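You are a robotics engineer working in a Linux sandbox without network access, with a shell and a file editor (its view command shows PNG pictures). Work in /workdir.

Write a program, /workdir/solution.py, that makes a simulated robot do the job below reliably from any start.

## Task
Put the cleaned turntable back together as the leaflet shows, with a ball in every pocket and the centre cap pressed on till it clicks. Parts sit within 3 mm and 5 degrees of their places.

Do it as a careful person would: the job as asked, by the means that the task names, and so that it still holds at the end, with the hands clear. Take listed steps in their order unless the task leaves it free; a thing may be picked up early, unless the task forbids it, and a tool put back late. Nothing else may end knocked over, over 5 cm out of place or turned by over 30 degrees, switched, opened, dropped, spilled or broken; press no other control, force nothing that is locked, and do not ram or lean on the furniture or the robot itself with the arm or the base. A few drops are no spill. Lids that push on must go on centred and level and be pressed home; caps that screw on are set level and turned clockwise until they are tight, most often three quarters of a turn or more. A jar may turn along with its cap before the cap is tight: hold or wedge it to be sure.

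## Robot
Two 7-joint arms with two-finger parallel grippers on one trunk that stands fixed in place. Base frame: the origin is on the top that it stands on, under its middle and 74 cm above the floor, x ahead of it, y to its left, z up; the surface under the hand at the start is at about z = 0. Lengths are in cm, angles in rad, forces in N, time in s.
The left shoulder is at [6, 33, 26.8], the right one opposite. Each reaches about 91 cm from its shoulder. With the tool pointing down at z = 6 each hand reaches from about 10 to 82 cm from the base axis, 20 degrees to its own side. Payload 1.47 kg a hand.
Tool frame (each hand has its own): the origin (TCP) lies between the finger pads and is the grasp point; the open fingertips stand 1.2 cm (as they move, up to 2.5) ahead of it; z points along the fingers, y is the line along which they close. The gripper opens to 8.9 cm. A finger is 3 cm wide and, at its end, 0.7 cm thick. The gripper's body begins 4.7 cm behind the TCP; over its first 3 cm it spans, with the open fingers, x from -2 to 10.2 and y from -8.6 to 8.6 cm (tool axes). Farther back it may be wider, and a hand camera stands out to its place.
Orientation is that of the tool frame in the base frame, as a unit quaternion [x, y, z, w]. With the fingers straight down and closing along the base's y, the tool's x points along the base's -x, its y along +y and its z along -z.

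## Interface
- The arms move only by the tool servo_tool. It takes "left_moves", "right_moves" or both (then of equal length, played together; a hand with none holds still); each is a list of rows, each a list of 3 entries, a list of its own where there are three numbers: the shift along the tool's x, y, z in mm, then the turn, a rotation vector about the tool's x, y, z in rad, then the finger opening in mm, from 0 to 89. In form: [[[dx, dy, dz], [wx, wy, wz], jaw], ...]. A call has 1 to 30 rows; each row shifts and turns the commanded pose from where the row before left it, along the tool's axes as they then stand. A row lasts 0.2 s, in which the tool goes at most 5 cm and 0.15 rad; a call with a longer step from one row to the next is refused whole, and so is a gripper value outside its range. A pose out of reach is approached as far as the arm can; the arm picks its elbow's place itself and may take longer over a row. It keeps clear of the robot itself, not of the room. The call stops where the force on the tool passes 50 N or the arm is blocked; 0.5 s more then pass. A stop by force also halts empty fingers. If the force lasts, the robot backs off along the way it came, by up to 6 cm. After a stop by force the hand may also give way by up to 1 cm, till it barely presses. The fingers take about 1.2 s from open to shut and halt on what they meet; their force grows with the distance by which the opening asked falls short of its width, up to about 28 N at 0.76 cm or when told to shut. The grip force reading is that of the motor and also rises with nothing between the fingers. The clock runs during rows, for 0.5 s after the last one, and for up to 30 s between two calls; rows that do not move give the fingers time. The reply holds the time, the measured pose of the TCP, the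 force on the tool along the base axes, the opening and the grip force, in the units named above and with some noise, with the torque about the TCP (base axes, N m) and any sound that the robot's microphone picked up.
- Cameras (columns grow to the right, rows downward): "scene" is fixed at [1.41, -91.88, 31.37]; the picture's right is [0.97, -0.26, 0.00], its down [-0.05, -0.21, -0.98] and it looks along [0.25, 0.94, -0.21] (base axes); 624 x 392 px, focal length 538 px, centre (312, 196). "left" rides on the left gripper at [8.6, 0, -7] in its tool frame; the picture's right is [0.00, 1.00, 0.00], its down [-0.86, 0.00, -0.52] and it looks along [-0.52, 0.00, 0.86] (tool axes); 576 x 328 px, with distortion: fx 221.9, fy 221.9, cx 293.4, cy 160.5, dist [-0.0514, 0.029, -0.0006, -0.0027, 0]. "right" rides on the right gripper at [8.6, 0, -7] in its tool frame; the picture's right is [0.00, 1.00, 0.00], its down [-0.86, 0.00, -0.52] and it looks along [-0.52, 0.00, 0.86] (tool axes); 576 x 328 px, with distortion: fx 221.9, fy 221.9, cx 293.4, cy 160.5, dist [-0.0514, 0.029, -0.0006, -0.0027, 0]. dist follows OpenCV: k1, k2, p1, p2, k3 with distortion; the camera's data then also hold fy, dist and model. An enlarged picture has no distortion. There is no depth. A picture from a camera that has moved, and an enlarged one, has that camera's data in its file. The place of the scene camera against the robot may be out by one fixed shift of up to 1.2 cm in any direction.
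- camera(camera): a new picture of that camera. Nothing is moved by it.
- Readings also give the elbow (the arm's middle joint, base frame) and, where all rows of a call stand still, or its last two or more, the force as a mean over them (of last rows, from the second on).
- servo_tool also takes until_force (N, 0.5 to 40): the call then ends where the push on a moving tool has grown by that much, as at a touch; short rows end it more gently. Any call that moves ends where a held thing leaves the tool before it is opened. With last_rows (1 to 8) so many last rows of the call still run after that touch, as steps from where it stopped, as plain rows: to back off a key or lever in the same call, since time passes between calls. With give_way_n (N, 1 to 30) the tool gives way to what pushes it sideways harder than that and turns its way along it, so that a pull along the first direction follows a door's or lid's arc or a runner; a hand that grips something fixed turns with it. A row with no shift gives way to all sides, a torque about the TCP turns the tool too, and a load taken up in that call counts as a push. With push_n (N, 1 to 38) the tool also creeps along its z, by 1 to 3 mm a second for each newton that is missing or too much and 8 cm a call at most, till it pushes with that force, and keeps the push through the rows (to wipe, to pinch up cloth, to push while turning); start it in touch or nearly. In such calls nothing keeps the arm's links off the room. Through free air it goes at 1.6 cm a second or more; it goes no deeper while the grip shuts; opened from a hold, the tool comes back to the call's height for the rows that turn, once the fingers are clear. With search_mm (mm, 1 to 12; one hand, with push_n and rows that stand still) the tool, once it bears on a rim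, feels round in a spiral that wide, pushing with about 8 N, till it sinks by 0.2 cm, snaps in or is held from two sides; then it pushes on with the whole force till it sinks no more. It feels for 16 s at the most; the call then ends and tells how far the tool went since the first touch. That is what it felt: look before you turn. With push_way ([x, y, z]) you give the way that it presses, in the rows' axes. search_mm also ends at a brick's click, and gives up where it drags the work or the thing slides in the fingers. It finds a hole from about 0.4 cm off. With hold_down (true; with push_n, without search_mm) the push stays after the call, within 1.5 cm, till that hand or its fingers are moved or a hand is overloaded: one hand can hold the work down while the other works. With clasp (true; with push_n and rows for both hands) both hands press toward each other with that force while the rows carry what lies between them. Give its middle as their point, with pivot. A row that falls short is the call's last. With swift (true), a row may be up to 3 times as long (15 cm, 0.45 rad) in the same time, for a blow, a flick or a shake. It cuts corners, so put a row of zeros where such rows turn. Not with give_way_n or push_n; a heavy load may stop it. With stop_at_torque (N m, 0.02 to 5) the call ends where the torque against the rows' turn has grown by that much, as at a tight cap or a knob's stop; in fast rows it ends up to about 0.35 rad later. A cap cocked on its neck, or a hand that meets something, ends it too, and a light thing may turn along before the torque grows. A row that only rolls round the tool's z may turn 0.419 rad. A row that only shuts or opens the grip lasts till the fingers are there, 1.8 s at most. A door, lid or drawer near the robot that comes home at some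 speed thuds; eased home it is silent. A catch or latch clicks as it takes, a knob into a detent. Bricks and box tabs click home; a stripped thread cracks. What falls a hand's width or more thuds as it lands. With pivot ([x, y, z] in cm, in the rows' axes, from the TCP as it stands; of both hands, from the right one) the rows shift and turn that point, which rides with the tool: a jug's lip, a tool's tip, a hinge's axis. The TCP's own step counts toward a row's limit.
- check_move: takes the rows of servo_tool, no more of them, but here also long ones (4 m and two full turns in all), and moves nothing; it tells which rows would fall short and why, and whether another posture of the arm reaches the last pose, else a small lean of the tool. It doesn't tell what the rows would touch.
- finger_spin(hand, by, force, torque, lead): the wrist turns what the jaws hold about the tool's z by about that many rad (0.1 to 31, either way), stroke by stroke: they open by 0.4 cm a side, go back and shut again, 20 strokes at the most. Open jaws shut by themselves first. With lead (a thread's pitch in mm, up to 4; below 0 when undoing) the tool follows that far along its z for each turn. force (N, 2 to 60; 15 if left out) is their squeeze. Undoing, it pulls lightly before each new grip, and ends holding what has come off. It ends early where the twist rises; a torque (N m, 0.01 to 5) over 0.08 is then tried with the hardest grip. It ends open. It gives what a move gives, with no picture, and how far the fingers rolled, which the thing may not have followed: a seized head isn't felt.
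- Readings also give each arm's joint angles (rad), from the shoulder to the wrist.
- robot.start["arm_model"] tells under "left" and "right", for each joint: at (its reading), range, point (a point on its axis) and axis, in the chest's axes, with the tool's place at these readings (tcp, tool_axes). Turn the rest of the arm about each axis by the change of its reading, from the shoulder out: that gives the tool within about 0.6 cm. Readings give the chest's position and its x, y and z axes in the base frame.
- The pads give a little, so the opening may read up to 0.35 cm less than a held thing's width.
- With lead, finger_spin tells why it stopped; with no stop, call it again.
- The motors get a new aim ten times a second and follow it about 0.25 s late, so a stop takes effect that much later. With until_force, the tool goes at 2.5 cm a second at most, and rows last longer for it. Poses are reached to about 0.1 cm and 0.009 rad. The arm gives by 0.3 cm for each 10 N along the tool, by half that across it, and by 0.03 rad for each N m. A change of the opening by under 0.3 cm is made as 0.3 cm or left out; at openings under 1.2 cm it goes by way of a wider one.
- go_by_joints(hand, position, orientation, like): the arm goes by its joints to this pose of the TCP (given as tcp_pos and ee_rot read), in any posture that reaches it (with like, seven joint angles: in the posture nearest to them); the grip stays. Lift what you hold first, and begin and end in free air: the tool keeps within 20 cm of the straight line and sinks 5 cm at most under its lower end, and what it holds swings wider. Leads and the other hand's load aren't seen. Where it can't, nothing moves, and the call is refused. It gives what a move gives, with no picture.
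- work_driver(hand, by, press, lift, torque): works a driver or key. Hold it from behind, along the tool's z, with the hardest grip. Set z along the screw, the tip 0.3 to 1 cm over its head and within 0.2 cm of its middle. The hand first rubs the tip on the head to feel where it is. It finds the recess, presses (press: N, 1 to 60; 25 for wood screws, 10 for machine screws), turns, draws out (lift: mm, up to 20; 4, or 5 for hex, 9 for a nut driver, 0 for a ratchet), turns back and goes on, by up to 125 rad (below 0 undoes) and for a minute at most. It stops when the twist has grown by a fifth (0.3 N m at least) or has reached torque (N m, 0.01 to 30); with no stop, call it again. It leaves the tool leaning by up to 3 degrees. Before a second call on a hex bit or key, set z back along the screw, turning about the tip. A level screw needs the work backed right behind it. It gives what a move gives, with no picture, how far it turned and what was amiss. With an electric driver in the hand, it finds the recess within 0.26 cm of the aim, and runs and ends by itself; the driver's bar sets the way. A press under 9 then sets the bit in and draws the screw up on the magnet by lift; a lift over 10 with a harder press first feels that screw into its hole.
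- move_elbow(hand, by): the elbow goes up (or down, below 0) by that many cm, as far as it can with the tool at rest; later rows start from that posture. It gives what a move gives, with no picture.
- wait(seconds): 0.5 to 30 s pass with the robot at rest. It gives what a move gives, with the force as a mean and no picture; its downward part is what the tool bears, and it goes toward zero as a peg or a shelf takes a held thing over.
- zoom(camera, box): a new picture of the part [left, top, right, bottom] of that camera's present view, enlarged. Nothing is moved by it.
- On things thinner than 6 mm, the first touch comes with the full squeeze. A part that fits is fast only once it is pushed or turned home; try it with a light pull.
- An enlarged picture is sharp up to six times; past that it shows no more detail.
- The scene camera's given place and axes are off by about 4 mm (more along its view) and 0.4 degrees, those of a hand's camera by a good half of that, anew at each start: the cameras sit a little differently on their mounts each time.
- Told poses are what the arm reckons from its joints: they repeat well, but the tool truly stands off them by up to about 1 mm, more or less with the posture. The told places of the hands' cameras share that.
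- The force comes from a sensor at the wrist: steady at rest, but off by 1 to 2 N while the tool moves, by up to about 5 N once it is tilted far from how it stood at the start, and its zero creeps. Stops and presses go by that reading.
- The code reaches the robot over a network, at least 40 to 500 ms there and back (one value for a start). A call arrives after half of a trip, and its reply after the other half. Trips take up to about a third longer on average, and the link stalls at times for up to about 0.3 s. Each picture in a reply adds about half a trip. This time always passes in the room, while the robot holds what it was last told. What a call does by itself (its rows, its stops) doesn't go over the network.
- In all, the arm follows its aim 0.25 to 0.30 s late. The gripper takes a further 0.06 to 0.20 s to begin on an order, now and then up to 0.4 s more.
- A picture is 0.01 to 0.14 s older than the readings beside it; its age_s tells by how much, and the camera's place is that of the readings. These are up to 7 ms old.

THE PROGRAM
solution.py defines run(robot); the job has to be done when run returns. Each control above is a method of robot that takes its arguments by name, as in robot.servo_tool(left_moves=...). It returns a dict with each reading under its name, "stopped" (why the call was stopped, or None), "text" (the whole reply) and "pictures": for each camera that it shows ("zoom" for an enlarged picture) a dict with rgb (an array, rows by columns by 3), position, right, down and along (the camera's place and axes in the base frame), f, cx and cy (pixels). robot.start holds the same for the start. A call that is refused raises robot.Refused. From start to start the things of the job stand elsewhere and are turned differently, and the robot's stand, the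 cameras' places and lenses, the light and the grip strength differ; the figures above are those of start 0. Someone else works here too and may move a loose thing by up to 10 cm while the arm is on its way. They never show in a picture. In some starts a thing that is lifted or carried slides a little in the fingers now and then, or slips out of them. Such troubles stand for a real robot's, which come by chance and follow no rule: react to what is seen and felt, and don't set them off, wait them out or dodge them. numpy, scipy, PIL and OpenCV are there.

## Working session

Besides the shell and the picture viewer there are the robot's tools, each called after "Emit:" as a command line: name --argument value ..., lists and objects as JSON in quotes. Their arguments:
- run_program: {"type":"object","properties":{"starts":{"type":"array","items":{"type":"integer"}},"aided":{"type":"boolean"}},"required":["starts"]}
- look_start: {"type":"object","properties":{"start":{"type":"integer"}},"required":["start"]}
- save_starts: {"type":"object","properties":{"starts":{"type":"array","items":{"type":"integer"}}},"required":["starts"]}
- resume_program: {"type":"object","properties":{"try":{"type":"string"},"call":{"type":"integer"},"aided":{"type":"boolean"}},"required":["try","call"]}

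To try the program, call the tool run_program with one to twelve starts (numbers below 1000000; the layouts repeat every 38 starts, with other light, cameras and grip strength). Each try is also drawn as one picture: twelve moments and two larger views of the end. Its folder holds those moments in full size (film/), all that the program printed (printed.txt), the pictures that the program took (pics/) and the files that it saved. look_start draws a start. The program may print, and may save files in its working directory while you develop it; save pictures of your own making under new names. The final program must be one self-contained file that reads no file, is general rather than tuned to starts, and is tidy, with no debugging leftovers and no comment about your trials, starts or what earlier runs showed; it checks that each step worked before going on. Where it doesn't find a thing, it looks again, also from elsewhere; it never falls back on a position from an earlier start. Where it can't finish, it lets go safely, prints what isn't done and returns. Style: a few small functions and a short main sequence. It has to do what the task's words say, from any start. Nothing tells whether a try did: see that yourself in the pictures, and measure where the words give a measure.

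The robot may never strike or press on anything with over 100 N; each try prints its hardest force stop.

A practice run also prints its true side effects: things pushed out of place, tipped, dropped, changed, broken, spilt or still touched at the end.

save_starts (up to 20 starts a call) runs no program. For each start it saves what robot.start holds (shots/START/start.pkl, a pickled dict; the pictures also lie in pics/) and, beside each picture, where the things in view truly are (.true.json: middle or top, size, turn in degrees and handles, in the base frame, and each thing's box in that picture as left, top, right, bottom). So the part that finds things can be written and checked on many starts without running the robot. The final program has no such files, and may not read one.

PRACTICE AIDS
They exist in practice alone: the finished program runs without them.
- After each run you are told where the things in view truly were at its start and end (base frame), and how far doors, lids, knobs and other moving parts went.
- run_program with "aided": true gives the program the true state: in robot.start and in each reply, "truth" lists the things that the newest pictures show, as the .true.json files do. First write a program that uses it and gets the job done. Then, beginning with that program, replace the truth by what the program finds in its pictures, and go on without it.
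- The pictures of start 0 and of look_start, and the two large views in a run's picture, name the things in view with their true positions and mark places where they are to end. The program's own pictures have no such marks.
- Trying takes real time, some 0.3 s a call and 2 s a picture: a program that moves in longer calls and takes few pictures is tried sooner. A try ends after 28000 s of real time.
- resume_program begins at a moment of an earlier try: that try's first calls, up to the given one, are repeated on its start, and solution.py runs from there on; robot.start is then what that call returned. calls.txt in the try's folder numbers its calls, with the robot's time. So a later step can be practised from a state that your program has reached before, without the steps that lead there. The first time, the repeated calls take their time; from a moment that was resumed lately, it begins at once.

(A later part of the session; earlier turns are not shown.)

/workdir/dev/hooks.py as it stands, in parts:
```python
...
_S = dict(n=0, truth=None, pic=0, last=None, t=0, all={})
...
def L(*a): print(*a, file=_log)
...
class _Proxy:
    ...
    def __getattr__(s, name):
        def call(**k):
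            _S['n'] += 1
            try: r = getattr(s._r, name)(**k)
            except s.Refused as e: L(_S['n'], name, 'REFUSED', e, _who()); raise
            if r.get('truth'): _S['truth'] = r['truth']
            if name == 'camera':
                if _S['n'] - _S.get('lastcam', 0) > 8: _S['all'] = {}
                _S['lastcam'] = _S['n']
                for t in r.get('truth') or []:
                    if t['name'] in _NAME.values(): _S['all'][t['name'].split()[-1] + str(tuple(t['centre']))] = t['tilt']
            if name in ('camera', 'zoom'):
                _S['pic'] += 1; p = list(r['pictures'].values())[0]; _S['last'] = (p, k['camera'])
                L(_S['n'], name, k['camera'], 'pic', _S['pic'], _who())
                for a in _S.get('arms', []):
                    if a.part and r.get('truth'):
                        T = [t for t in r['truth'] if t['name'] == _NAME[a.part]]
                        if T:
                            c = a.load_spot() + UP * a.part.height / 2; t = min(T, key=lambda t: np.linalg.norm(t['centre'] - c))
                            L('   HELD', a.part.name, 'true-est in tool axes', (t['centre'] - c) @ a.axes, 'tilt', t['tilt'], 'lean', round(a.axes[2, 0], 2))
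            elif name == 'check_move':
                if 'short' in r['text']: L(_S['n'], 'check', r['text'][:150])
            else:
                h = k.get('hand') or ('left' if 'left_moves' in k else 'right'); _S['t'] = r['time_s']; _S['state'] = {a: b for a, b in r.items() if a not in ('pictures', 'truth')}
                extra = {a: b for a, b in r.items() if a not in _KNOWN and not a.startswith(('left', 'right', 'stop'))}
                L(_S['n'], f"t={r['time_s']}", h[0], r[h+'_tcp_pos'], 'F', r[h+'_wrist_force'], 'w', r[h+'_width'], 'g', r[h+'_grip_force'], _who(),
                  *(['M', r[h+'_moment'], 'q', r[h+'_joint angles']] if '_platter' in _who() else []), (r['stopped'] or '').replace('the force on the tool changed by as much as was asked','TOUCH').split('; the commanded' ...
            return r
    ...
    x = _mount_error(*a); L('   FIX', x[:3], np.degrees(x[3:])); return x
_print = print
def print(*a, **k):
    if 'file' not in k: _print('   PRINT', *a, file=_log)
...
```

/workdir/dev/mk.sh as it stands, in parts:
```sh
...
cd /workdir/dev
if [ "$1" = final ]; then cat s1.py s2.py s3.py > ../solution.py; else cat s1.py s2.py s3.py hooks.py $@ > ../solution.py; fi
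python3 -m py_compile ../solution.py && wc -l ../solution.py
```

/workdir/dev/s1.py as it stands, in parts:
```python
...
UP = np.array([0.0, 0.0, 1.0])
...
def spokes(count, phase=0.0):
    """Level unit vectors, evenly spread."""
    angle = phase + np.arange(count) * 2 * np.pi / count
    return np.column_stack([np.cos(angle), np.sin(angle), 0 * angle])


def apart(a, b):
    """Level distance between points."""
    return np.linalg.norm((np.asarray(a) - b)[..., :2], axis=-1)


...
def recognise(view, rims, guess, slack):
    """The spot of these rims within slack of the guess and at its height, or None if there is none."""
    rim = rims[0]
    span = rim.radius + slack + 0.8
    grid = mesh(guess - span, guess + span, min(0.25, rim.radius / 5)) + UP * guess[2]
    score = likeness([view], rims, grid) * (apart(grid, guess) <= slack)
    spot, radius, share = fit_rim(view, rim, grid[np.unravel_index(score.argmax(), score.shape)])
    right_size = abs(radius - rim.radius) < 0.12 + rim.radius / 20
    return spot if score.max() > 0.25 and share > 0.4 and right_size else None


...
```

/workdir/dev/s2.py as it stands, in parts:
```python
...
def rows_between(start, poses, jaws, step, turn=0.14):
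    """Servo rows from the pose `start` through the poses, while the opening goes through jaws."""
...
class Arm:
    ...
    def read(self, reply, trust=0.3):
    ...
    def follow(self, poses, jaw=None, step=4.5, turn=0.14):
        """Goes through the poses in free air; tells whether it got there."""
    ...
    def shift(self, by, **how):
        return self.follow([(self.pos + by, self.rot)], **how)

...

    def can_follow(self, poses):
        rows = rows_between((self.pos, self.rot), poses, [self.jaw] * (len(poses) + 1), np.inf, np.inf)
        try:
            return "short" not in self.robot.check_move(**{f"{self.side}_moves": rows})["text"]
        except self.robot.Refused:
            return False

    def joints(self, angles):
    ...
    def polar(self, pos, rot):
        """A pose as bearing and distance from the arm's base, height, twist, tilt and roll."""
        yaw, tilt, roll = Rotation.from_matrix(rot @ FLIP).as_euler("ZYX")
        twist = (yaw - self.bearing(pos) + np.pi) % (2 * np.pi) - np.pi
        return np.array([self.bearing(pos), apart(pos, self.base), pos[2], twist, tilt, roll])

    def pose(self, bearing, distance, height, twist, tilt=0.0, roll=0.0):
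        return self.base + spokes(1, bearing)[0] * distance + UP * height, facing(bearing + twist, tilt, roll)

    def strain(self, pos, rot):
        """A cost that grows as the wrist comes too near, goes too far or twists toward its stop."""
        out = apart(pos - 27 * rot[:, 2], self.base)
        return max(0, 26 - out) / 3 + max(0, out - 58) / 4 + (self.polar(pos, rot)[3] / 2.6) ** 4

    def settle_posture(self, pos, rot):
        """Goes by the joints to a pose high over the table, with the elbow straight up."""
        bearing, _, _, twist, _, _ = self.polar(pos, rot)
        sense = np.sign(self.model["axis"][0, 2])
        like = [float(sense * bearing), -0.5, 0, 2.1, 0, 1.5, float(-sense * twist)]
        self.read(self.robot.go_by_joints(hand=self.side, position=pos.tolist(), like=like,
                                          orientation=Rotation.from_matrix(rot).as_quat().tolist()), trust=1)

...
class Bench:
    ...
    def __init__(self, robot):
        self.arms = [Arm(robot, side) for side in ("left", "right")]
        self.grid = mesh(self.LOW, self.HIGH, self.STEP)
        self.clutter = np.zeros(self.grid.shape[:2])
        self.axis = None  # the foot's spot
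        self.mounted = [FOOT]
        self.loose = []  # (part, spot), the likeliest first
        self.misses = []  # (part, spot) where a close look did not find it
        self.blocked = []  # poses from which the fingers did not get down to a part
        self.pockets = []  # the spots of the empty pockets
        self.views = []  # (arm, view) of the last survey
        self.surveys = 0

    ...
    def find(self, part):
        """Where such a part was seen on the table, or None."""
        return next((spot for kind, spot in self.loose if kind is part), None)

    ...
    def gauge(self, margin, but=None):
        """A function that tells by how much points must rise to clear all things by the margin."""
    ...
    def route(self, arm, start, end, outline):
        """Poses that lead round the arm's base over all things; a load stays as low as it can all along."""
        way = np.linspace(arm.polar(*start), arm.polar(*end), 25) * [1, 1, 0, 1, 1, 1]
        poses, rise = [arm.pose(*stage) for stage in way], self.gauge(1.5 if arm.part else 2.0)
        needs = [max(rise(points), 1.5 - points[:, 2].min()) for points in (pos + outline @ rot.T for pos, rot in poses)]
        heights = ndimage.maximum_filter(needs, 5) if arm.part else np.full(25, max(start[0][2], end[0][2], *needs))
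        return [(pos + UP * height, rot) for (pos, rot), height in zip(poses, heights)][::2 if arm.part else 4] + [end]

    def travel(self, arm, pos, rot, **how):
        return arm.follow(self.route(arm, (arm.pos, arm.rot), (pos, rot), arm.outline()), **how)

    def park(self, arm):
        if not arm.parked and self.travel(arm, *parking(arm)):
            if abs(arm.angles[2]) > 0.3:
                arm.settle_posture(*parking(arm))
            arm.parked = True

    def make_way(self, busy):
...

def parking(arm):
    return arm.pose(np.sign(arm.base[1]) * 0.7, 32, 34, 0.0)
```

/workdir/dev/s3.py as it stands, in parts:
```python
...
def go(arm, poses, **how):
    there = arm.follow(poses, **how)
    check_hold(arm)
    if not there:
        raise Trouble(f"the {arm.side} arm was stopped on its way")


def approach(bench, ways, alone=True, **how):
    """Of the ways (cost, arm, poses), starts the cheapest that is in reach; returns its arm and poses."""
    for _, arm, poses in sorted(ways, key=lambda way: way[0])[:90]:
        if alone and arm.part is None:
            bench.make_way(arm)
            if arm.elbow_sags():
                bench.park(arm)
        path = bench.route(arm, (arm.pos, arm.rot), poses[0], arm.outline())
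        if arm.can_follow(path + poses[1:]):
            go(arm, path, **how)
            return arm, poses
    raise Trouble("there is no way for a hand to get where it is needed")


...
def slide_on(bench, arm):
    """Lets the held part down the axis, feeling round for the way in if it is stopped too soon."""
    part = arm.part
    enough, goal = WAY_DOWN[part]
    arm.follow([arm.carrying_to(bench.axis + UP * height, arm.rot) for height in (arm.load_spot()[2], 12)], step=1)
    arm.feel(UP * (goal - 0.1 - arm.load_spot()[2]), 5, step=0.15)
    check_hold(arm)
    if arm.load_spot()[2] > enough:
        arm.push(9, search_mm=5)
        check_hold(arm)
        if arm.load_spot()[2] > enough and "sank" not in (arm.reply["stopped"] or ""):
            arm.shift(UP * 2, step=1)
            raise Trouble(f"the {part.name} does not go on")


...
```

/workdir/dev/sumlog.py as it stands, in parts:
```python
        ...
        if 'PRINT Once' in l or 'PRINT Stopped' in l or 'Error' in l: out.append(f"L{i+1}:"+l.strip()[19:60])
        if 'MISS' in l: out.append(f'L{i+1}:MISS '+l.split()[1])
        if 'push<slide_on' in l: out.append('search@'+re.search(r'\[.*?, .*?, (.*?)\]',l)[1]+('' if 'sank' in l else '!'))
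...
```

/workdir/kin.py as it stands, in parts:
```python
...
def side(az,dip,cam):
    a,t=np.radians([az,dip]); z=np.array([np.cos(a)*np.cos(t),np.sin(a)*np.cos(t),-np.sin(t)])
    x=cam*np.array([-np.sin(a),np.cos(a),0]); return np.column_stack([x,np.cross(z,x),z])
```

```bash
cd /workdir/dev; cat ed.py; for i in 1 2 3; do cp s$i.py s${i}_v3.py; done; python3 - <<'E'
import sys; sys.path.insert(0,'.')
def sub(f,a,b):
    s=open(f).read(); assert s.count(a)==1,(f,a,s.count(a)); open(f,'w').write(s.replace(a,b))
sub('s1.py','score.max() > 0.25 and share > 0.4','score.max() > 0.25 and share > 0.3')
sub('s2.py','''    def can_follow(self, poses):
        rows = rows_between((self.pos, self.rot), poses, [self.jaw] * (len(poses) + 1), np.inf, np.inf)
        try:
            return "short" not in self.robot.check_move(**{f"{self.side}_moves": rows})["text"]
        except self.robot.Refused:
            return False
''','''    def can_follow(self, poses, slack=0.0):
        """Whether the poses are in reach, also if they lay that much nearer to the robot and to either side."""
        for aside in {slack, -slack}:
            shifted = [(pos + [-slack, aside, 0], rot) for pos, rot in poses]
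            rows = rows_between((self.pos, self.rot), shifted, [self.jaw] * (len(poses) + 1), np.inf, np.inf)
            try:
                if "short" in self.robot.check_move(**{f"{self.side}_moves": rows})["text"]:
                    return False
            except self.robot.Refused:
                return False
        return True
''')
sub('s2.py','''        """A cost that grows as the wrist comes too near, goes too far or twists toward its stop."""
        out = apart(pos - 27 * rot[:, 2], self.base)
        return max(0, 26 - out) / 3 + max(0, out - 58) / 4 + (self.polar(pos, rot)[3] / 2.6) ** 4
''','''        """A cost that grows as the wrist comes near either arm's base, goes far out or twists toward its stop."""
        own, other = apart(pos - 27 * rot[:, 2], [self.base, self.base * [1, -1, 0]])
        cramp = max(0, 26 - own) / 3 + max(0, 22 - other) + max(0, own - 58) / 4
        return cramp + (self.polar(pos, rot)[3] / 2.6) ** 4
''')
sub('s2.py','''        if not arm.parked and self.travel(arm, *parking(arm)):
            if abs(arm.angles[2]) > 0.3:
                arm.settle_posture(*parking(arm))
            arm.parked = True
''','''        """Takes an arm out to its side, by a sidestep where it cannot rise, and straightens its posture."""
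        if arm.parked:
            return
        goal, outline, rise = arm.pose(np.sign(arm.base[1]) * 1.5, 42, 34, 0.0), arm.outline(), self.gauge(1.0)
        for aside in np.vstack([0 * UP, spokes(8) * 6, spokes(8) * 14]):
            lift = max(0, *(rise(arm.pos + aside * share + outline @ arm.rot.T) for share in (0.3, 0.6, 1)))
            path = [(arm.pos + UP * lift + by, arm.rot) for by in (0, aside)]
            path += self.route(arm, path[-1], goal, outline)
            if arm.can_follow(path) and arm.follow(path):
                if abs(arm.angles[2]) > 0.3:
                    arm.settle_posture(*goal)
                arm.parked = True
                return
''')
sub('s2.py','''

def parking(arm):
    return arm.pose(np.sign(arm.base[1]) * 0.7, 32, 34, 0.0)
''','')
sub('s2.py','# poses from which the fingers did not get down to a part','# gripping poses that led nowhere')
sub('s3.py','''        arm.settle_posture(*parking(arm))
        arm.parked = True
''','''        arm.settle_posture(*arm.pose(np.sign(arm.base[1]) * 0.7, 32, 34, 0.0))
''')
sub('s3.py','''    for _, arm, poses in sorted(ways, key=lambda way: way[0])[:90]:
        if alone''','''    options = sorted(((cost + extra, slack, arm, poses) for cost, arm, poses in ways
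                      for slack, extra in ((0.8, 0), (0, 3))), key=lambda option: option[0])
    for _, slack, arm, poses in (option for option in options if option[0] < options[0][0] + 15):
        if alone''')
sub('s3.py','''        if arm.can_follow(path + poses[1:]):
            go(arm, path, **how)
            return arm, poses
''','''        if arm.can_follow(path + poses[1:], slack):
            go(arm, path, **how)
            return arm, poses
    bench.blocked += [(arm.pos, arm.rot) for arm in bench.arms if arm.part]
''')
sub('s3.py','''    arm.shift(UP * 2, step=1)
    if abs(error)''','''    arm.shift(UP * 2, jaw=jaw + 0.8, step=1)
    if abs(error)''')
# hooks: log the cost of the chosen way
sub('hooks.py',"_print = print\n","""_approach = approach
def approach(bench, ways, **k):
    ways = list(ways); arm, poses = _approach(bench, ways, **k)
    L('   WAY', arm.side, 'cost', round(next(c for c, _, p in ways if p is poses), 1), 'best', round(min(w[0] for w in ways), 1), 'polar', arm.polar(*poses[-1])[3:], sys._getframe(1).f_code.co_name)
    return arm, poses
_print = print
""")
sub('hooks.py',"if 'short' in r['text']: L(_S['n'], 'check', r['text'][:150])","if 'short' in r['text']: L(_S['n'], 'check', r['text'][0], r['text'][r['text'].find('(row'):][:60])")
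sub('sumlog.py',"        if 'MISS' in l:","        m=re.match(r'\\s+WAY (\\w+) cost (\\S+) best (\\S+) polar (.*) (\\w+)$',l)\n        if m and (float(m[2])-float(m[3])>3.5 or float(m[2])>9 and m[5]!='put_ball'): out.append(f'L{i+1}:{m[5][:8]} {m[2]}/{m[3]}')\n        if 'MISS' in l:")
E
grep -n "parking" s*.py | grep -v "_v\|_old"; ./mk.sh
```

```text
def sub(path, old, new, count=1):
    s = open(path).read()
    assert old in s, (path, old[:60])
    open(path, 'w').write(s.replace(old, new, count))
def between(path, start, end, new):
    s = open(path).read(); a = s.index(start); b = s.index(end, a)
    open(path, 'w').write(s[:a] + new + s[b:])
1160 ../solution.py
```

Emit:
run_program --starts '[28]' --aided true

```text
start 28: the program ran to its end; ended at 991 s after 443 calls; force stops 0; side effects: none; picture: runs/028_start28/film.png
truly, at the start (base frame, cm): brass bush middle [23.3, 3.4, 1.9], turned -41.0 degrees; ball cage middle [18.5, -7.3, 0.7], turned -77.0 degrees; steel ball middle [10.8, 14.5, 0.8], turned 60.0 degrees; steel ball middle [36.6, 13.4, 0.8], turned -83.0 degrees; steel ball middle [18.6, -24.1, 0.8], turned -39.0 degrees; steel ball middle [34.9, 7.5, 0.8], turned 137.0 degrees; steel ball middle [19.6, -17.2, 0.8], turned 148.0 degrees; steel ball middle [28.4, 4.4, 0.8], turned 149.0 degrees; steel ball middle [34.7, 2.3, 0.8], turned 119.0 degrees; steel ball middle [26.9, -20.6, 0.8], turned -106.0 degrees; top race middle [27.2, 33.5, 0.9], turned -98.0 degrees; turntable platter middle [23.4, 57.5, 1.5], turned -84.0 degrees; centre cap middle [2.8, 12.1, 0.6], turned -33.0 degrees; leaflet middle [51.6, 11.7, 13.3], turned -89.0 degrees; turntable foot middle [23.6, 17.0, 5.3], turned -90.0 degrees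; ball holder middle [32.1, -8.5, 0.7], turned -90.0 degrees
truly, at the end (base frame, cm): brass bush middle [23.5, 17.0, 7.9], turned -26.0 degrees; ball cage middle [23.6, 17.0, 6.8], turned -48.0 degrees; steel ball middle [20.8, 20.1, 6.8], turned -4.0 degrees; steel ball middle [27.8, 16.9, 6.8], turned -37.0 degrees; steel ball middle [23.8, 21.2, 6.8], turned 42.0 degrees; steel ball middle [26.4, 14.0, 6.8], turned -145.0 degrees; steel ball middle [19.4, 17.3, 6.8], turned -100.0 degrees; steel ball middle [23.4, 12.8, 6.8], turned 124.0 degrees; steel ball middle [26.7, 19.8, 6.8], turned 72.0 degrees; steel ball middle [20.4, 14.1, 6.8], turned -128.0 degrees; top race middle [23.5, 17.0, 8.5], turned -147.0 degrees; turntable platter middle [23.5, 17.0, 9.4], turned -141.0 degrees; centre cap middle [23.5, 17.0, 10.4], turned -61.0 degrees; cake candle middle [21.6, 83.3, 5.0], turned -90.0 degrees; sugar rose middle [16.4, 83.3, 2.7], turned -90.0 degrees; heart topper middle [26.8, 83.3, 5.4], turned -90.0 degrees
Once more, as the top race is not in the fingers.
The turntable is together, and its cap has clicked.
```

```bash
cd /workdir/dev; python3 sumlog.py 028; n=$(grep -n "PRINT Once" ../runs/028_start28/log.txt | head -1 | cut -d: -f1); sed -n "$((n-12)),$((n+8))p" ../runs/028_start28/log.txt | cut -c1-210; grep -n "TRUTH" ../runs/028_start28/log.txt | sed "s/('ball([^)]*)', [0-9]*), //g" | cut -c1-300
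```

```text
028_start28 END 990.4 calls 443 pics chk20 press [(5, 20), (1, 10), (1, 9), (3, 21)] | search@10.48; 322:stopped in row 8 (left hand): the held thing left the tool ; L321: the top race is not in the fingers.; search@10.89; pl[-0.2 -0.2  0.6]
309 t=660.8 r [34.31, -64.99, 34.07] F [0.3, 0.0, 0.5] w 6.96 g 0.0 park<make_way<approach<approach<hover_over<pick<put_on<mount  
310 t=663.4 r [8.93, -74.72, 34.08] F [0.1, 0.0, 0.4] w 6.96 g 0.1 park<make_way<approach<approach<hover_over<pick<put_on<mount  
311 t=667.9 r [9.0, -74.93, 34.02] F [0.3, 0.2, 0.1] w 6.96 g 0.0 settle_posture<park<make_way<approach<approach<hover_over<pi  
314 t=674.8 l [26.89, 33.59, 9.07] F [-0.1, -0.3, 0.4] w 4.12 g 0.1 go<approach<approach<hover_over<pick<put_on<mount  
   WAY left cost 1.5 best 1.5 polar [0.  0.2 0. ] hover_over
315 zoom left pic 50 look_closely<pick<put_on<mount
   SEE top race [27.1  33.59  0.  ] off [-0.15  0.09] dr=-0.006 q=1.00 s=0.71 TRUE d=[ 0.1  -0.09] z=0.0 tilt=0 z0 0.0
316 t=676.7 l [26.81, 33.72, 8.12] F [0.2, 0.2, 1.0] w 4.12 g 0.1 pick<put_on<mount  
317 t=680.4 l [26.69, 33.72, 3.09] F [0.3, 0.0, 0.9] w 4.12 g 0.1 feel<pick<put_on<mount  
318 t=682.1 l [26.71, 33.72, 3.11] F [0.0, -0.3, 1.4] w 2.76 g 28.0 set_jaw<pick<put_on<mount  
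319 t=683.5 l [26.68, 33.7, 4.66] F [-0.2, 0.3, -1.7] w 2.76 g 27.8 go<pick<put_on<mount  
322 t=686.7 l [25.27, 27.33, 12.06] F [-0.3, -0.2, 0.1] w 0.0 g 15.2 go<approach<approach<put_on<mount stopped in row 8 (left hand): the held thing left the tool 
   PRINT Once more, as the top race is not in the fingers.
323 t=688.5 l [25.25, 27.32, 12.05] F [-0.2, -0.2, 0.0] w 3.6 g 0.2 set_jaw<release<let_go  
324 t=689.9 l [25.24, 27.32, 13.57] F [0.1, -0.1, 0.4] w 3.6 g 0.1 shift<release<let_go  
326 t=696.8 l [8.92, 74.9, 33.96] F [0.1, -0.2, 0.4] w 3.6 g 0.0 park<let_go  
327 t=703.3 l [29.03, 51.96, 34.99] F [-0.2, -0.4, 0.0] w 8.88 g 0.0 travel<survey  
328 camera left pic 51 survey
329 t=710.2 l [29.01, 51.98, 34.92] F [-0.1, 0.0, 0.7] w 8.88 g 0.0 travel<survey  
330 camera left pic 52 survey
331 t=714.7 l [29.04, 18.95, 35.0] F [0.3, -0.1, 0.5] w 8.88 g 0.1 travel<survey  
344:   TRUTH [('bush(23.5, 17.0, 7.9)', 0), ('cage(23.5, 17.0, 6.7)', 0), ('cap(2.8, 12.1, 0.6)', 0), ('foot(23.5, 17.0, 5.3)', 0), ('platter(23.4, 57.5, 1.5)', 0), ('race(26.4, 30.0, 0.9)', 0)]
```

Emit:
run_program --starts '[39,41,42,44,46,48,49,50,51,53,54,56]' --aided true

```text
start 39: the program ran to its end; ended at 637 s after 350 calls; force stops 0; side effects: none; picture: runs/029_start39/film.png
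truly, at the start (base frame, cm): brass bush middle [35.7, 17.7, 1.9], turned 47.0 degrees; ball cage middle [24.5, -34.1, 0.7], turned 145.0 degrees; steel ball middle [51.5, -27.0, 0.8], turned -44.0 degrees; steel ball middle [40.2, 8.2, 0.8], turned 8.0 degrees; steel ball middle [22.9, -4.0, 0.8], turned 115.0 degrees; steel ball middle [17.1, -21.1, 0.8], turned 21.0 degrees; steel ball middle [50.5, -5.4, 0.8], turned -166.0 degrees; steel ball middle [22.7, -23.3, 0.8], turned 5.0 degrees; steel ball middle [42.7, -44.8, 0.8], turned -90.0 degrees; steel ball middle [48.4, -11.9, 0.8], turned -123.0 degrees; top race middle [23.1, 14.6, 0.9], turned -24.0 degrees; turntable platter middle [35.5, 35.3, 1.5], turned -6.0 degrees; centre cap middle [30.5, -18.1, 0.6], turned 58.0 degrees; turntable foot middle [33.6, -3.0, 5.3], turned -90.0 degrees; ball holder middle [42.1, -28.5, 0.7], turned -90.0 degrees; leaflet middle [63.5, -3.0, 13.3], turned -90.0 degrees
truly, at the end (base frame, cm): brass bush middle [33.6, -2.8, 7.9], turned 16.0 degrees; ball cage middle [33.6, -2.8, 6.7], turned -171.0 degrees; steel ball middle [36.1, 0.6, 6.8], turned 11.0 degrees; top race middle [33.6, -2.8, 8.5], turned -47.0 degrees; turntable platter middle [33.6, -2.8, 9.4], turned -5.0 degrees; centre cap middle [33.5, -2.8, 10.4], turned 114.0 degrees; sugar rose middle [26.4, 68.5, 2.7], turned -90.0 degrees; sugar rose middle [26.4, 63.3, 2.7], turned -90.0 degrees; cake candle middle [31.6, 68.5, 5.0], turned -90.0 degrees; sugar rose middle [31.6, 73.7, 2.7], turned -90.0 degrees; cake candle middle [31.6, 63.3, 5.0], turned -90.0 degrees; chocolate brownie middle [30.6, -80.0, 1.1], turned -96.0 degrees; cake candle middle [36.8, 73.7, 5.0], turned -90.0 degrees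; heart topper middle [36.8, 63.3, 5.4], turned -90.0 degrees; decoration block middle [31.6, 68.5, 1.5], turned -90.0 degrees; cake candle middle [36.8, 68.5, 5.0], turned -90.0 degrees
The turntable is together, and its cap has clicked.

start 41: the program ran to its end; ended at 843 s after 414 calls; force stops 0; side effects: none; picture: runs/029_start41/film.png
truly, at the start (base frame, cm): brass bush middle [50.5, -8.5, 1.9], turned 34.0 degrees; ball cage middle [22.5, -16.2, 0.7], turned 80.0 degrees; steel ball middle [35.2, -22.9, 0.8], turned -96.0 degrees; steel ball middle [32.4, -7.0, 0.8], turned 55.0 degrees; steel ball middle [33.4, 0.8, 0.8], turned -59.0 degrees; steel ball middle [43.4, 5.2, 0.8], turned 64.0 degrees; steel ball middle [49.7, 20.5, 0.8], turned -153.0 degrees; steel ball middle [41.7, -24.7, 0.8], turned -68.0 degrees; steel ball middle [21.5, 3.8, 0.8], turned -177.0 degrees; steel ball middle [57.1, -14.6, 0.8], turned 115.0 degrees; top race middle [45.2, 33.5, 0.9], turned -80.0 degrees; turntable platter middle [24.6, 44.7, 1.5], turned -180.0 degrees; centre cap middle [16.8, 21.4, 0.6], turned 78.0 degrees; ball holder middle [42.1, -8.5, 0.7], turned -90.0 degrees; turntable foot middle [33.6, 17.0, 5.3], turned -90.0 degrees; leaflet middle [63.5, 17.0, 13.3], turned -90.0 degrees
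truly, at the end (base frame, cm): brass bush middle [36.9, 7.1, 7.9], turned 72.0 degrees; ball cage middle [37.0, 7.1, 6.7], turned 121.0 degrees; steel ball middle [34.8, 10.6, 6.8], turned 8.0 degrees; steel ball middle [32.9, 8.1, 6.8], turned 57.0 degrees; steel ball middle [37.9, 11.1, 6.8], turned -168.0 degrees; top race middle [36.9, 7.1, 8.5], turned -111.0 degrees; turntable platter middle [36.9, 7.1, 9.4], turned 160.0 degrees; centre cap middle [36.9, 7.1, 10.4], turned 85.0 degrees; sugar rose middle [26.4, 83.3, 2.7], turned -90.0 degrees; cake candle middle [31.6, 83.3, 5.0], turned -90.0 degrees; sugar rose middle [26.4, 88.5, 2.7], turned -90.0 degrees; cake candle middle [31.6, 88.5, 5.0], turned -90.0 degrees; heart topper middle [36.8, 83.3, 5.4], turned -90.0 degrees; decoration block middle [31.6, 88.5, 1.5], turned -90.0 degrees; cake candle middle [36.8, 88.5, 5.0], turned -90.0 degrees; chocolate brownie middle [30.6, -60.0, 1.1], turned -96.0 degrees
Once more, as the platter is not in the fingers.
The turntable is together, and its cap has clicked.

start 42: the program ran to its end; ended at 535 s after 203 calls; force stops 0; side effects: none; picture: runs/029_start42/film.png
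truly, at the start (base frame, cm): brass bush middle [35.4, 6.7, 1.9], turned -75.0 degrees; ball cage middle [16.3, -0.6, 0.7], turned -78.0 degrees; steel ball middle [46.6, -23.2, 0.8], turned 115.0 degrees; steel ball middle [57.3, -10.3, 0.8], turned -163.0 degrees; steel ball middle [46.8, 7.3, 0.8], turned -122.0 degrees; steel ball middle [20.1, -12.8, 0.8], turned -116.0 degrees; steel ball middle [50.7, -9.1, 0.8], turned 119.0 degrees; steel ball middle [52.9, -15.2, 0.8], turned 136.0 degrees; steel ball middle [20.2, 12.8, 0.8], turned -66.0 degrees; steel ball middle [23.3, -16.5, 0.8], turned -27.0 degrees; top race middle [44.6, 31.5, 0.9], turned -90.0 degrees; turntable platter middle [23.3, 53.3, 1.5], turned 123.0 degrees; centre cap middle [51.2, 42.9, 0.6], turned 123.0 degrees; ball holder middle [42.1, -8.5, 0.7], turned -90.0 degrees; turntable foot middle [33.6, 17.0, 5.3], turned -90.0 degrees; leaflet middle [63.5, 17.0, 13.3], turned -90.0 degrees
truly, at the end (base frame, cm): brass bush middle [36.3, 2.0, 1.0], turned 8.0 degrees; ball cage middle [16.3, -0.6, 0.7], turned -78.0 degrees; steel ball middle [46.6, -23.2, 0.8], turned 115.0 degrees; steel ball middle [57.3, -10.3, 0.8], turned -163.0 degrees; steel ball middle [46.8, 7.3, 0.8], turned -122.0 degrees; steel ball middle [20.1, -12.8, 0.8], turned -116.0 degrees; steel ball middle [50.7, -9.1, 0.8], turned 119.0 degrees; steel ball middle [52.9, -15.2, 0.8], turned 136.0 degrees; steel ball middle [20.2, 12.8, 0.8], turned -66.0 degrees; steel ball middle [23.3, -16.5, 0.8], turned -27.0 degrees; top race middle [44.6, 31.5, 0.9], turned -90.0 degrees; turntable platter middle [23.3, 53.3, 1.5], turned 123.0 degrees; centre cap middle [51.2, 42.9, 0.6], turned 123.0 degrees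; sugar rose middle [26.4, 83.3, 2.7], turned -90.0 degrees; cake candle middle [31.6, 83.3, 5.0], turned -90.0 degrees; sugar rose middle [26.4, 88.5, 2.7], turned -90.0 degrees
Once more, as the bush is not in the fingers.
Once more, as the bush is not seen on the spindle.
Once more, as the bush is not seen on the spindle.
Once more, as the bush is not seen on the spindle.
Once more, as the bush is not seen on the spindle.
Stopped, as the bush is not seen on the spindle. Not mounted: bush, cage, ball, top race, platter, centre cap

start 44: the program ran to its end; ended at 742 s after 400 calls; force stops 0; side effects: none; picture: runs/029_start44/film.png
truly, at the start (base frame, cm): brass bush middle [13.1, -16.8, 1.9], turned -69.0 degrees; ball cage middle [23.5, -52.1, 0.7], turned 8.0 degrees; steel ball middle [39.6, -33.7, 0.8], turned 11.0 degrees; steel ball middle [33.6, -42.8, 0.8], turned -43.0 degrees; steel ball middle [29.2, -36.3, 0.8], turned 88.0 degrees; steel ball middle [53.2, -48.2, 0.8], turned -87.0 degrees; steel ball middle [49.6, -27.7, 0.8], turned 137.0 degrees; steel ball middle [46.6, -20.1, 0.8], turned 16.0 degrees; steel ball middle [53.3, -56.1, 0.8], turned -75.0 degrees; top race middle [44.6, -8.5, 0.9], turned -90.0 degrees; turntable platter middle [21.0, 6.8, 1.5], turned 38.0 degrees; centre cap middle [49.5, 2.8, 0.6], turned -143.0 degrees; ball holder middle [42.1, -48.5, 0.7], turned -90.0 degrees; turntable foot middle [33.6, -23.0, 5.3], turned -90.0 degrees; leaflet middle [62.6, -22.2, 13.3], turned -88.0 degrees
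truly, at the end (base frame, cm): ball cage middle [33.7, -23.0, 6.7], turned 75.0 degrees; top race middle [33.7, -23.0, 8.5], turned -112.0 degrees; turntable platter middle [33.6, -23.0, 9.4], turned 68.0 degrees; centre cap middle [33.6, -23.0, 10.4], turned -163.0 degrees; sugar rose middle [31.6, 53.7, 2.7], turned -90.0 degrees; sugar rose middle [26.4, 48.5, 2.7], turned -90.0 degrees; cake candle middle [31.6, 48.5, 5.0], turned -90.0 degrees; cake candle middle [36.8, 53.7, 5.0], turned -90.0 degrees
Once more, as the top race is not in the fingers.
The turntable is together, and its cap has clicked.

start 46: the program ran to its end; ended at 719 s after 393 calls; force stops 0; side effects: none; picture: runs/029_start46/film.png
truly, at the start (base frame, cm): brass bush middle [14.6, 23.6, 1.9], turned -102.0 degrees; ball cage middle [19.9, -13.5, 0.7], turned 98.0 degrees; steel ball middle [31.9, -2.0, 0.8], turned 160.0 degrees; steel ball middle [28.4, 3.5, 0.8], turned -133.0 degrees; steel ball middle [54.6, -13.2, 0.8], turned 70.0 degrees; steel ball middle [43.9, 14.4, 0.8], turned 138.0 degrees; steel ball middle [59.5, -6.6, 0.8], turned 0.0 degrees; steel ball middle [33.4, -20.9, 0.8], turned -54.0 degrees; steel ball middle [37.2, 6.1, 0.8], turned -88.0 degrees; steel ball middle [39.5, -22.2, 0.8], turned 90.0 degrees; top race middle [41.4, 34.8, 0.9], turned -66.0 degrees; turntable platter middle [39.4, 58.7, 1.5], turned 21.0 degrees; centre cap middle [22.8, 20.0, 0.6], turned -86.0 degrees; ball holder middle [42.1, -8.5, 0.7], turned -90.0 degrees; turntable foot middle [33.6, 17.0, 5.3], turned -90.0 degrees; leaflet middle [62.0, 21.7, 13.3], turned -92.0 degrees
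truly, at the end (base frame, cm): brass bush middle [33.6, 17.0, 7.9], turned -83.0 degrees; steel ball middle [33.0, 21.2, 6.8], turned -133.0 degrees; steel ball middle [37.8, 17.6, 6.8], turned 156.0 degrees; steel ball middle [36.9, 14.5, 6.8], turned -26.0 degrees; top race middle [33.5, 17.1, 8.5], turned -98.0 degrees; turntable platter middle [33.5, 17.0, 9.4], turned -37.0 degrees; centre cap middle [33.6, 17.0, 10.4], turned -64.0 degrees; sugar rose middle [26.4, 83.3, 2.7], turned -90.0 degrees; cake candle middle [31.6, 83.3, 5.0], turned -90.0 degrees; sugar rose middle [26.4, 88.5, 2.7], turned -90.0 degrees; cake candle middle [31.6, 88.5, 5.0], turned -90.0 degrees; heart topper middle [36.8, 83.3, 5.4], turned -90.0 degrees; decoration block middle [31.6, 88.5, 1.5], turned -90.0 degrees; cake candle middle [36.8, 88.5, 5.0], turned -90.0 degrees; chocolate brownie middle [30.6, -60.0, 1.1], turned -96.0 degrees; cake candle middle [36.8, 93.7, 5.0], turned -90.0 degrees
The turntable is together, and its cap has clicked.

start 48: the program ran to its end; ended at 598 s after 356 calls; force stops 0; side effects: none; picture: runs/029_start48/film.png
truly, at the start (base frame, cm): brass bush middle [49.8, -29.7, 1.9], turned 137.0 degrees; ball cage middle [18.1, -44.8, 0.7], turned -12.0 degrees; steel ball middle [43.7, -50.4, 0.8], turned -78.0 degrees; steel ball middle [52.9, -36.1, 0.8], turned 11.0 degrees; steel ball middle [35.1, -25.9, 0.8], turned 97.0 degrees; steel ball middle [19.2, -22.3, 0.8], turned 70.0 degrees; steel ball middle [32.6, -48.4, 0.8], turned 167.0 degrees; steel ball middle [48.9, -11.6, 0.8], turned 12.0 degrees; steel ball middle [47.2, -23.6, 0.8], turned 52.0 degrees; steel ball middle [48.8, -17.3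, 0.8], turned -96.0 degrees; top race middle [16.4, -1.5, 0.9], turned 153.0 degrees; turntable platter middle [28.5, 27.0, 1.5], turned 84.0 degrees; centre cap middle [40.6, 3.1, 0.6], turned -30.0 degrees; leaflet middle [63.0, -11.1, 13.3], turned -89.0 degrees; turntable foot middle [33.6, -13.0, 5.3], turned -90.0 degrees; ball holder middle [42.1, -38.5, 0.7], turned -90.0 degrees
truly, at the end (base frame, cm): ball cage middle [33.7, -12.9, 6.7], turned 68.0 degrees; steel ball middle [32.1, -16.9, 6.8], turned -125.0 degrees; top race middle [33.7, -12.9, 8.5], turned 117.0 degrees; turntable platter middle [33.6, -13.0, 9.4], turned 113.0 degrees; centre cap middle [33.6, -13.0, 10.4], turned -40.0 degrees; sugar rose middle [26.4, 58.5, 2.7], turned -90.0 degrees; sugar rose middle [31.6, 63.7, 2.7], turned -90.0 degrees; cake candle middle [31.6, 58.5, 5.0], turned -90.0 degrees; sugar rose middle [26.4, 53.3, 2.7], turned -90.0 degrees; cake candle middle [36.8, 63.7, 5.0], turned -90.0 degrees; cake candle middle [31.6, 53.3, 5.0], turned -90.0 degrees; decoration block middle [31.6, 58.5, 1.5], turned -90.0 degrees; cake candle middle [36.8, 58.5, 5.0], turned -90.0 degrees; heart topper middle [36.8, 53.3, 5.4], turned -90.0 degrees
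The turntable is together, and its cap has clicked.

start 49: the program ran to its end; ended at 929 s after 444 calls; force stops 0; side effects: none; picture: runs/029_start49/film.png
truly, at the start (base frame, cm): brass bush middle [46.5, -21.1, 1.9], turned 29.0 degrees; ball cage middle [16.2, -6.3, 0.7], turned -91.0 degrees; steel ball middle [15.8, -20.3, 0.8], turned 79.0 degrees; steel ball middle [24.8, 0.7, 0.8], turned -153.0 degrees; steel ball middle [41.3, 0.0, 0.8], turned 97.0 degrees; steel ball middle [8.5, 11.0, 0.8], turned 98.0 degrees; steel ball middle [20.0, -24.8, 0.8], turned -43.0 degrees; steel ball middle [29.3, -5.0, 0.8], turned -161.0 degrees; steel ball middle [33.4, 1.1, 0.8], turned -175.0 degrees; steel ball middle [47.1, -16.4, 0.8], turned -169.0 degrees; top race middle [34.5, 28.9, 0.9], turned -25.0 degrees; turntable platter middle [19.6, 48.2, 1.5], turned -91.0 degrees; centre cap middle [41.4, 11.7, 0.6], turned 138.0 degrees; ball holder middle [37.1, -13.5, 0.7], turned -90.0 degrees; leaflet middle [57.5, 9.3, 13.3], turned -90.0 degrees; turntable foot middle [28.6, 12.0, 5.3], turned -90.0 degrees
truly, at the end (base frame, cm): brass bush middle [28.6, 12.0, 7.9], turned 75.0 degrees; ball cage middle [28.7, 12.1, 6.8], turned -97.0 degrees; top race middle [28.6, 12.1, 8.5], turned -58.0 degrees; turntable platter middle [28.6, 12.0, 9.4], turned -145.0 degrees; centre cap middle [28.6, 12.0, 10.4], turned 140.0 degrees; sugar rose middle [21.4, 78.3, 2.7], turned -90.0 degrees; cake candle middle [26.6, 78.3, 5.0], turned -90.0 degrees; sugar rose middle [21.4, 83.5, 2.7], turned -90.0 degrees; cake candle middle [26.6, 83.5, 5.0], turned -90.0 degrees; heart topper middle [31.8, 78.3, 5.4], turned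 -90.0 degrees; cake candle middle [31.8, 83.5, 5.0], turned -90.0 degrees; decoration block middle [26.6, 83.5, 1.5], turned -90.0 degrees; chocolate brownie middle [25.6, -65.0, 1.1], turned -96.0 degrees; cake candle middle [31.8, 88.7, 5.0], turned -90.0 degrees
Once more, as the platter is not seen over the spindle.
The turntable is together, and its cap has clicked.

start 50: the program ran to its end; ended at 734 s after 397 calls; force stops 0; side effects: none; picture: runs/029_start50/film.png
truly, at the start (base frame, cm): brass bush middle [22.7, 9.7, 1.9], turned 57.0 degrees; ball cage middle [13.2, -0.1, 0.7], turned -8.0 degrees; steel ball middle [26.5, -6.9, 0.8], turned 45.0 degrees; steel ball middle [30.8, -6.8, 0.8], turned -26.0 degrees; steel ball middle [31.2, -11.6, 0.8], turned -67.0 degrees; steel ball middle [36.8, 6.9, 0.8], turned 71.0 degrees; steel ball middle [50.8, -15.1, 0.8], turned -117.0 degrees; steel ball middle [40.9, -24.1, 0.8], turned 149.0 degrees; steel ball middle [59.9, -19.3, 0.8], turned -1.0 degrees; top race middle [33.9, 34.4, 0.9], turned -96.0 degrees; turntable platter middle [29.9, 58.7, 1.5], turned 126.0 degrees; centre cap middle [15.7, 24.4, 0.6], turned 158.0 degrees; turntable foot middle [33.6, 17.0, 5.3], turned -90.0 degrees; ball holder middle [42.1, -8.5, 0.7], turned -90.0 degrees; leaflet middle [62.8, 17.6, 13.3], turned -90.0 degrees
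truly, at the end (base frame, cm): brass bush middle [33.6, 17.0, 7.9], turned 80.0 degrees; ball cage middle [33.7, 17.0, 6.8], turned 39.0 degrees; steel ball middle [30.9, 20.3, 6.8], turned 90.0 degrees; top race middle [33.7, 17.1, 8.5], turned -129.0 degrees; turntable platter middle [33.6, 17.0, 9.4], turned 39.0 degrees; centre cap middle [33.6, 17.0, 10.4], turned 166.0 degrees; sugar rose middle [26.4, 83.3, 2.7], turned -90.0 degrees; cake candle middle [31.6, 83.3, 5.0], turned -90.0 degrees; sugar rose middle [26.4, 88.5, 2.7], turned -90.0 degrees; cake candle middle [31.6, 88.5, 5.0], turned -90.0 degrees; heart topper middle [36.8, 83.3, 5.4], turned -90.0 degrees; decoration block middle [31.6, 88.5, 1.5], turned -90.0 degrees; cake candle middle [36.8, 88.5, 5.0], turned -90.0 degrees; chocolate brownie middle [30.6, -60.0, 1.1], turned -96.0 degrees
The turntable is together, and its cap has clicked.

start 51: the program ran to its end; ended at 698 s after 373 calls; force stops 0; side effects: none; picture: runs/029_start51/film.png
truly, at the start (base frame, cm): brass bush middle [24.4, 1.1, 1.9], turned -51.0 degrees; ball cage middle [11.3, -10.9, 0.7], turned -10.0 degrees; steel ball middle [21.6, -4.6, 0.8], turned -150.0 degrees; steel ball middle [17.5, 1.6, 0.8], turned 13.0 degrees; steel ball middle [49.1, 18.7, 0.8], turned 25.0 degrees; steel ball middle [54.3, -16.4, 0.8], turned 104.0 degrees; steel ball middle [40.0, 24.0, 0.8], turned 59.0 degrees; steel ball middle [48.6, -5.4, 0.8], turned 2.0 degrees; steel ball middle [33.1, -23.4, 0.8], turned -59.0 degrees; steel ball middle [28.2, -5.1, 0.8], turned -96.0 degrees; top race middle [38.6, 33.1, 0.9], turned 173.0 degrees; turntable platter middle [36.7, 53.3, 1.5], turned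 -180.0 degrees; centre cap middle [20.6, 20.3, 0.6], turned -70.0 degrees; ball holder middle [42.1, -13.5, 0.7], turned -90.0 degrees; leaflet middle [63.5, 12.0, 13.3], turned -90.0 degrees; turntable foot middle [33.6, 12.0, 5.3], turned -90.0 degrees
truly, at the end (base frame, cm): brass bush middle [33.6, 12.0, 7.9], turned -31.0 degrees; steel ball middle [29.5, 12.9, 6.8], turned -72.0 degrees; steel ball middle [37.1, 14.2, 6.8], turned 42.0 degrees; steel ball middle [34.6, 16.2, 6.8], turned 14.0 degrees; top race middle [33.5, 12.1, 8.5], turned 123.0 degrees; turntable platter middle [33.5, 12.1, 9.4], turned 145.0 degrees; centre cap middle [33.6, 12.0, 10.4], turned -87.0 degrees; sugar rose middle [26.4, 78.3, 2.7], turned -90.0 degrees; sugar rose middle [26.4, 83.5, 2.7], turned -90.0 degrees; cake candle middle [31.6, 78.3, 5.0], turned -90.0 degrees; cake candle middle [31.6, 83.5, 5.0], turned -90.0 degrees; heart topper middle [36.8, 78.3, 5.4], turned -90.0 degrees; decoration block middle [31.6, 83.5, 1.5], turned -90.0 degrees; chocolate brownie middle [30.6, -65.0, 1.1], turned -96.0 degrees; cake candle middle [36.8, 83.5, 5.0], turned -90.0 degrees
The turntable is together, and its cap has clicked.

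start 53: the program ran to its end; ended at 833 s after 445 calls; force stops 0; side effects: none; picture: runs/029_start53/film.png
truly, at the start (base frame, cm): brass bush middle [20.8, 7.8, 1.9], turned 38.0 degrees; ball cage middle [18.2, -20.1, 0.7], turned -141.0 degrees; steel ball middle [14.3, -8.1, 0.8], turned 122.0 degrees; steel ball middle [54.9, -20.1, 0.8], turned 55.0 degrees; steel ball middle [38.3, -3.3, 0.8], turned -72.0 degrees; steel ball middle [45.3, -6.6, 0.8], turned -31.0 degrees; steel ball middle [26.6, -5.6, 0.8], turned 167.0 degrees; steel ball middle [47.0, 6.2, 0.8], turned -5.0 degrees; steel ball middle [18.2, -3.8, 0.8], turned -114.0 degrees; steel ball middle [42.1, -34.5, 0.8], turned 48.0 degrees; top race middle [42.7, 23.4, 0.9], turned -79.0 degrees; turntable platter middle [40.9, 45.1, 1.5], turned -111.0 degrees; centre cap middle [17.5, 14.6, 0.6], turned -163.0 degrees; ball holder middle [42.1, -18.5, 0.7], turned -90.0 degrees; turntable foot middle [33.6, 7.0, 5.3], turned -90.0 degrees; leaflet middle [62.5, 7.6, 13.3], turned -88.0 degrees
truly, at the end (base frame, cm): brass bush middle [33.6, 7.0, 7.9], turned 56.0 degrees; steel ball middle [36.9, 9.6, 6.8], turned 3.0 degrees; top race middle [33.6, 7.0, 8.5], turned -107.0 degrees; turntable platter middle [33.6, 7.0, 9.4], turned -167.0 degrees; centre cap middle [33.6, 7.0, 10.4], turned 176.0 degrees; sugar rose middle [26.4, 73.3, 2.7], turned -90.0 degrees; sugar rose middle [26.4, 78.5, 2.7], turned -90.0 degrees; cake candle middle [31.6, 73.3, 5.0], turned -90.0 degrees; cake candle middle [31.6, 78.5, 5.0], turned -90.0 degrees; heart topper middle [36.8, 73.3, 5.4], turned -90.0 degrees; sugar rose middle [31.6, 83.7, 2.7], turned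 -90.0 degrees; decoration block middle [31.6, 78.5, 1.5], turned -90.0 degrees; chocolate brownie middle [30.6, -70.0, 1.1], turned -96.0 degrees; cake candle middle [36.8, 78.5, 5.0], turned -90.0 degrees; cake candle middle [36.8, 83.7, 5.0], turned -90.0 degrees
Once more, as the cage is not in the fingers.
The turntable is together, and its cap has clicked.

start 54: the program ran to its end; ended at 733 s after 381 calls; force stops 0; side effects: none; picture: runs/029_start54/film.png
truly, at the start (base frame, cm): brass bush middle [36.3, -28.2, 1.9], turned 97.0 degrees; ball cage middle [21.8, -12.8, 0.7], turned -25.0 degrees; steel ball middle [48.5, -1.8, 0.8], turned 84.0 degrees; steel ball middle [45.8, 20.9, 0.8], turned -98.0 degrees; steel ball middle [49.7, -12.7, 0.8], turned 145.0 degrees; steel ball middle [21.2, 9.0, 0.8], turned -114.0 degrees; steel ball middle [49.4, -6.2, 0.8], turned -35.0 degrees; steel ball middle [34.0, -0.7, 0.8], turned -52.0 degrees; steel ball middle [45.4, 6.1, 0.8], turned -15.0 degrees; steel ball middle [13.4, 9.9, 0.8], turned -153.0 degrees; top race middle [38.7, 30.3, 0.9], turned -94.0 degrees; turntable platter middle [24.8, 49.0, 1.5], turned -85.0 degrees; centre cap middle [15.2, 23.7, 0.6], turned -160.0 degrees; ball holder middle [42.1, -13.5, 0.7], turned -90.0 degrees; turntable foot middle [33.6, 12.0, 5.3], turned -90.0 degrees; leaflet middle [63.5, 12.0, 13.3], turned -90.0 degrees
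truly, at the end (base frame, cm): steel ball middle [35.0, 7.9, 6.8], turned 140.0 degrees; steel ball middle [35.5, 15.7, 6.8], turned -96.0 degrees; steel ball middle [32.3, 16.0, 6.8], turned 175.0 degrees; steel ball middle [29.6, 10.7, 6.8], turned 32.0 degrees; steel ball middle [37.4, 10.1, 6.8], turned -18.0 degrees; steel ball middle [30.0, 13.9, 6.8], turned 82.0 degrees; top race middle [33.6, 12.0, 8.5], turned -136.0 degrees; turntable platter middle [33.6, 12.0, 9.4], turned -125.0 degrees; centre cap middle [33.6, 12.0, 10.4], turned -152.0 degrees; sugar rose middle [26.4, 78.3, 2.7], turned -90.0 degrees; sugar rose middle [26.4, 83.5, 2.7], turned -90.0 degrees; cake candle middle [31.6, 78.3, 5.0], turned -90.0 degrees; cake candle middle [31.6, 83.5, 5.0], turned -90.0 degrees; heart topper middle [36.8, 78.3, 5.4], turned -90.0 degrees; chocolate brownie middle [30.6, -65.0, 1.1], turned -96.0 degrees; decoration block middle [31.6, 83.5, 1.5], turned -90.0 degrees
The turntable is together, and its cap has clicked.

start 56: the program ran to its end; ended at 735 s after 373 calls; force stops 0; side effects: none; picture: runs/029_start56/film.png
truly, at the start (base frame, cm): brass bush middle [47.2, 2.9, 1.9], turned 76.0 degrees; ball cage middle [19.3, -6.0, 0.7], turned 60.0 degrees; steel ball middle [18.7, 5.2, 0.8], turned 146.0 degrees; steel ball middle [32.1, -12.0, 0.8], turned -31.0 degrees; steel ball middle [31.1, -18.6, 0.8], turned 22.0 degrees; steel ball middle [53.9, -15.2, 0.8], turned 77.0 degrees; steel ball middle [45.1, 18.2, 0.8], turned -138.0 degrees; steel ball middle [50.4, -2.8, 0.8], turned 133.0 degrees; steel ball middle [33.0, 1.8, 0.8], turned 89.0 degrees; steel ball middle [38.7, -0.6, 0.8], turned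 -29.0 degrees; top race middle [41.9, 30.5, 0.9], turned 177.0 degrees; turntable platter middle [34.3, 52.5, 1.5], turned -23.0 degrees; centre cap middle [14.3, 22.1, 0.6], turned -79.0 degrees; ball holder middle [42.1, -13.5, 0.7], turned -90.0 degrees; turntable foot middle [33.6, 12.0, 5.3], turned -90.0 degrees; leaflet middle [63.5, 12.0, 13.3], turned -90.0 degrees
truly, at the end (base frame, cm): brass bush middle [33.6, 12.0, 7.9], turned 76.0 degrees; ball cage middle [33.6, 12.0, 6.7], turned 93.0 degrees; steel ball middle [30.5, 14.8, 6.8], turned 168.0 degrees; steel ball middle [37.8, 12.3, 6.8], turned -160.0 degrees; steel ball middle [29.4, 11.8, 6.8], turned -176.0 degrees; steel ball middle [33.5, 16.2, 6.8], turned -28.0 degrees; top race middle [33.6, 12.0, 8.5], turned 141.0 degrees; turntable platter middle [33.6, 12.0, 9.4], turned -81.0 degrees; centre cap middle [33.6, 12.0, 10.4], turned -65.0 degrees; sugar rose middle [26.4, 78.3, 2.7], turned -90.0 degrees; sugar rose middle [26.4, 83.5, 2.7], turned -90.0 degrees; cake candle middle [31.6, 78.3, 5.0], turned -90.0 degrees; cake candle middle [31.6, 83.5, 5.0], turned -90.0 degrees; heart topper middle [36.8, 78.3, 5.4], turned -90.0 degrees; decoration block middle [31.6, 83.5, 1.5], turned -90.0 degrees; chocolate brownie middle [30.6, -65.0, 1.1], turned -96.0 degrees
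The turntable is together, and its cap has clicked.
```

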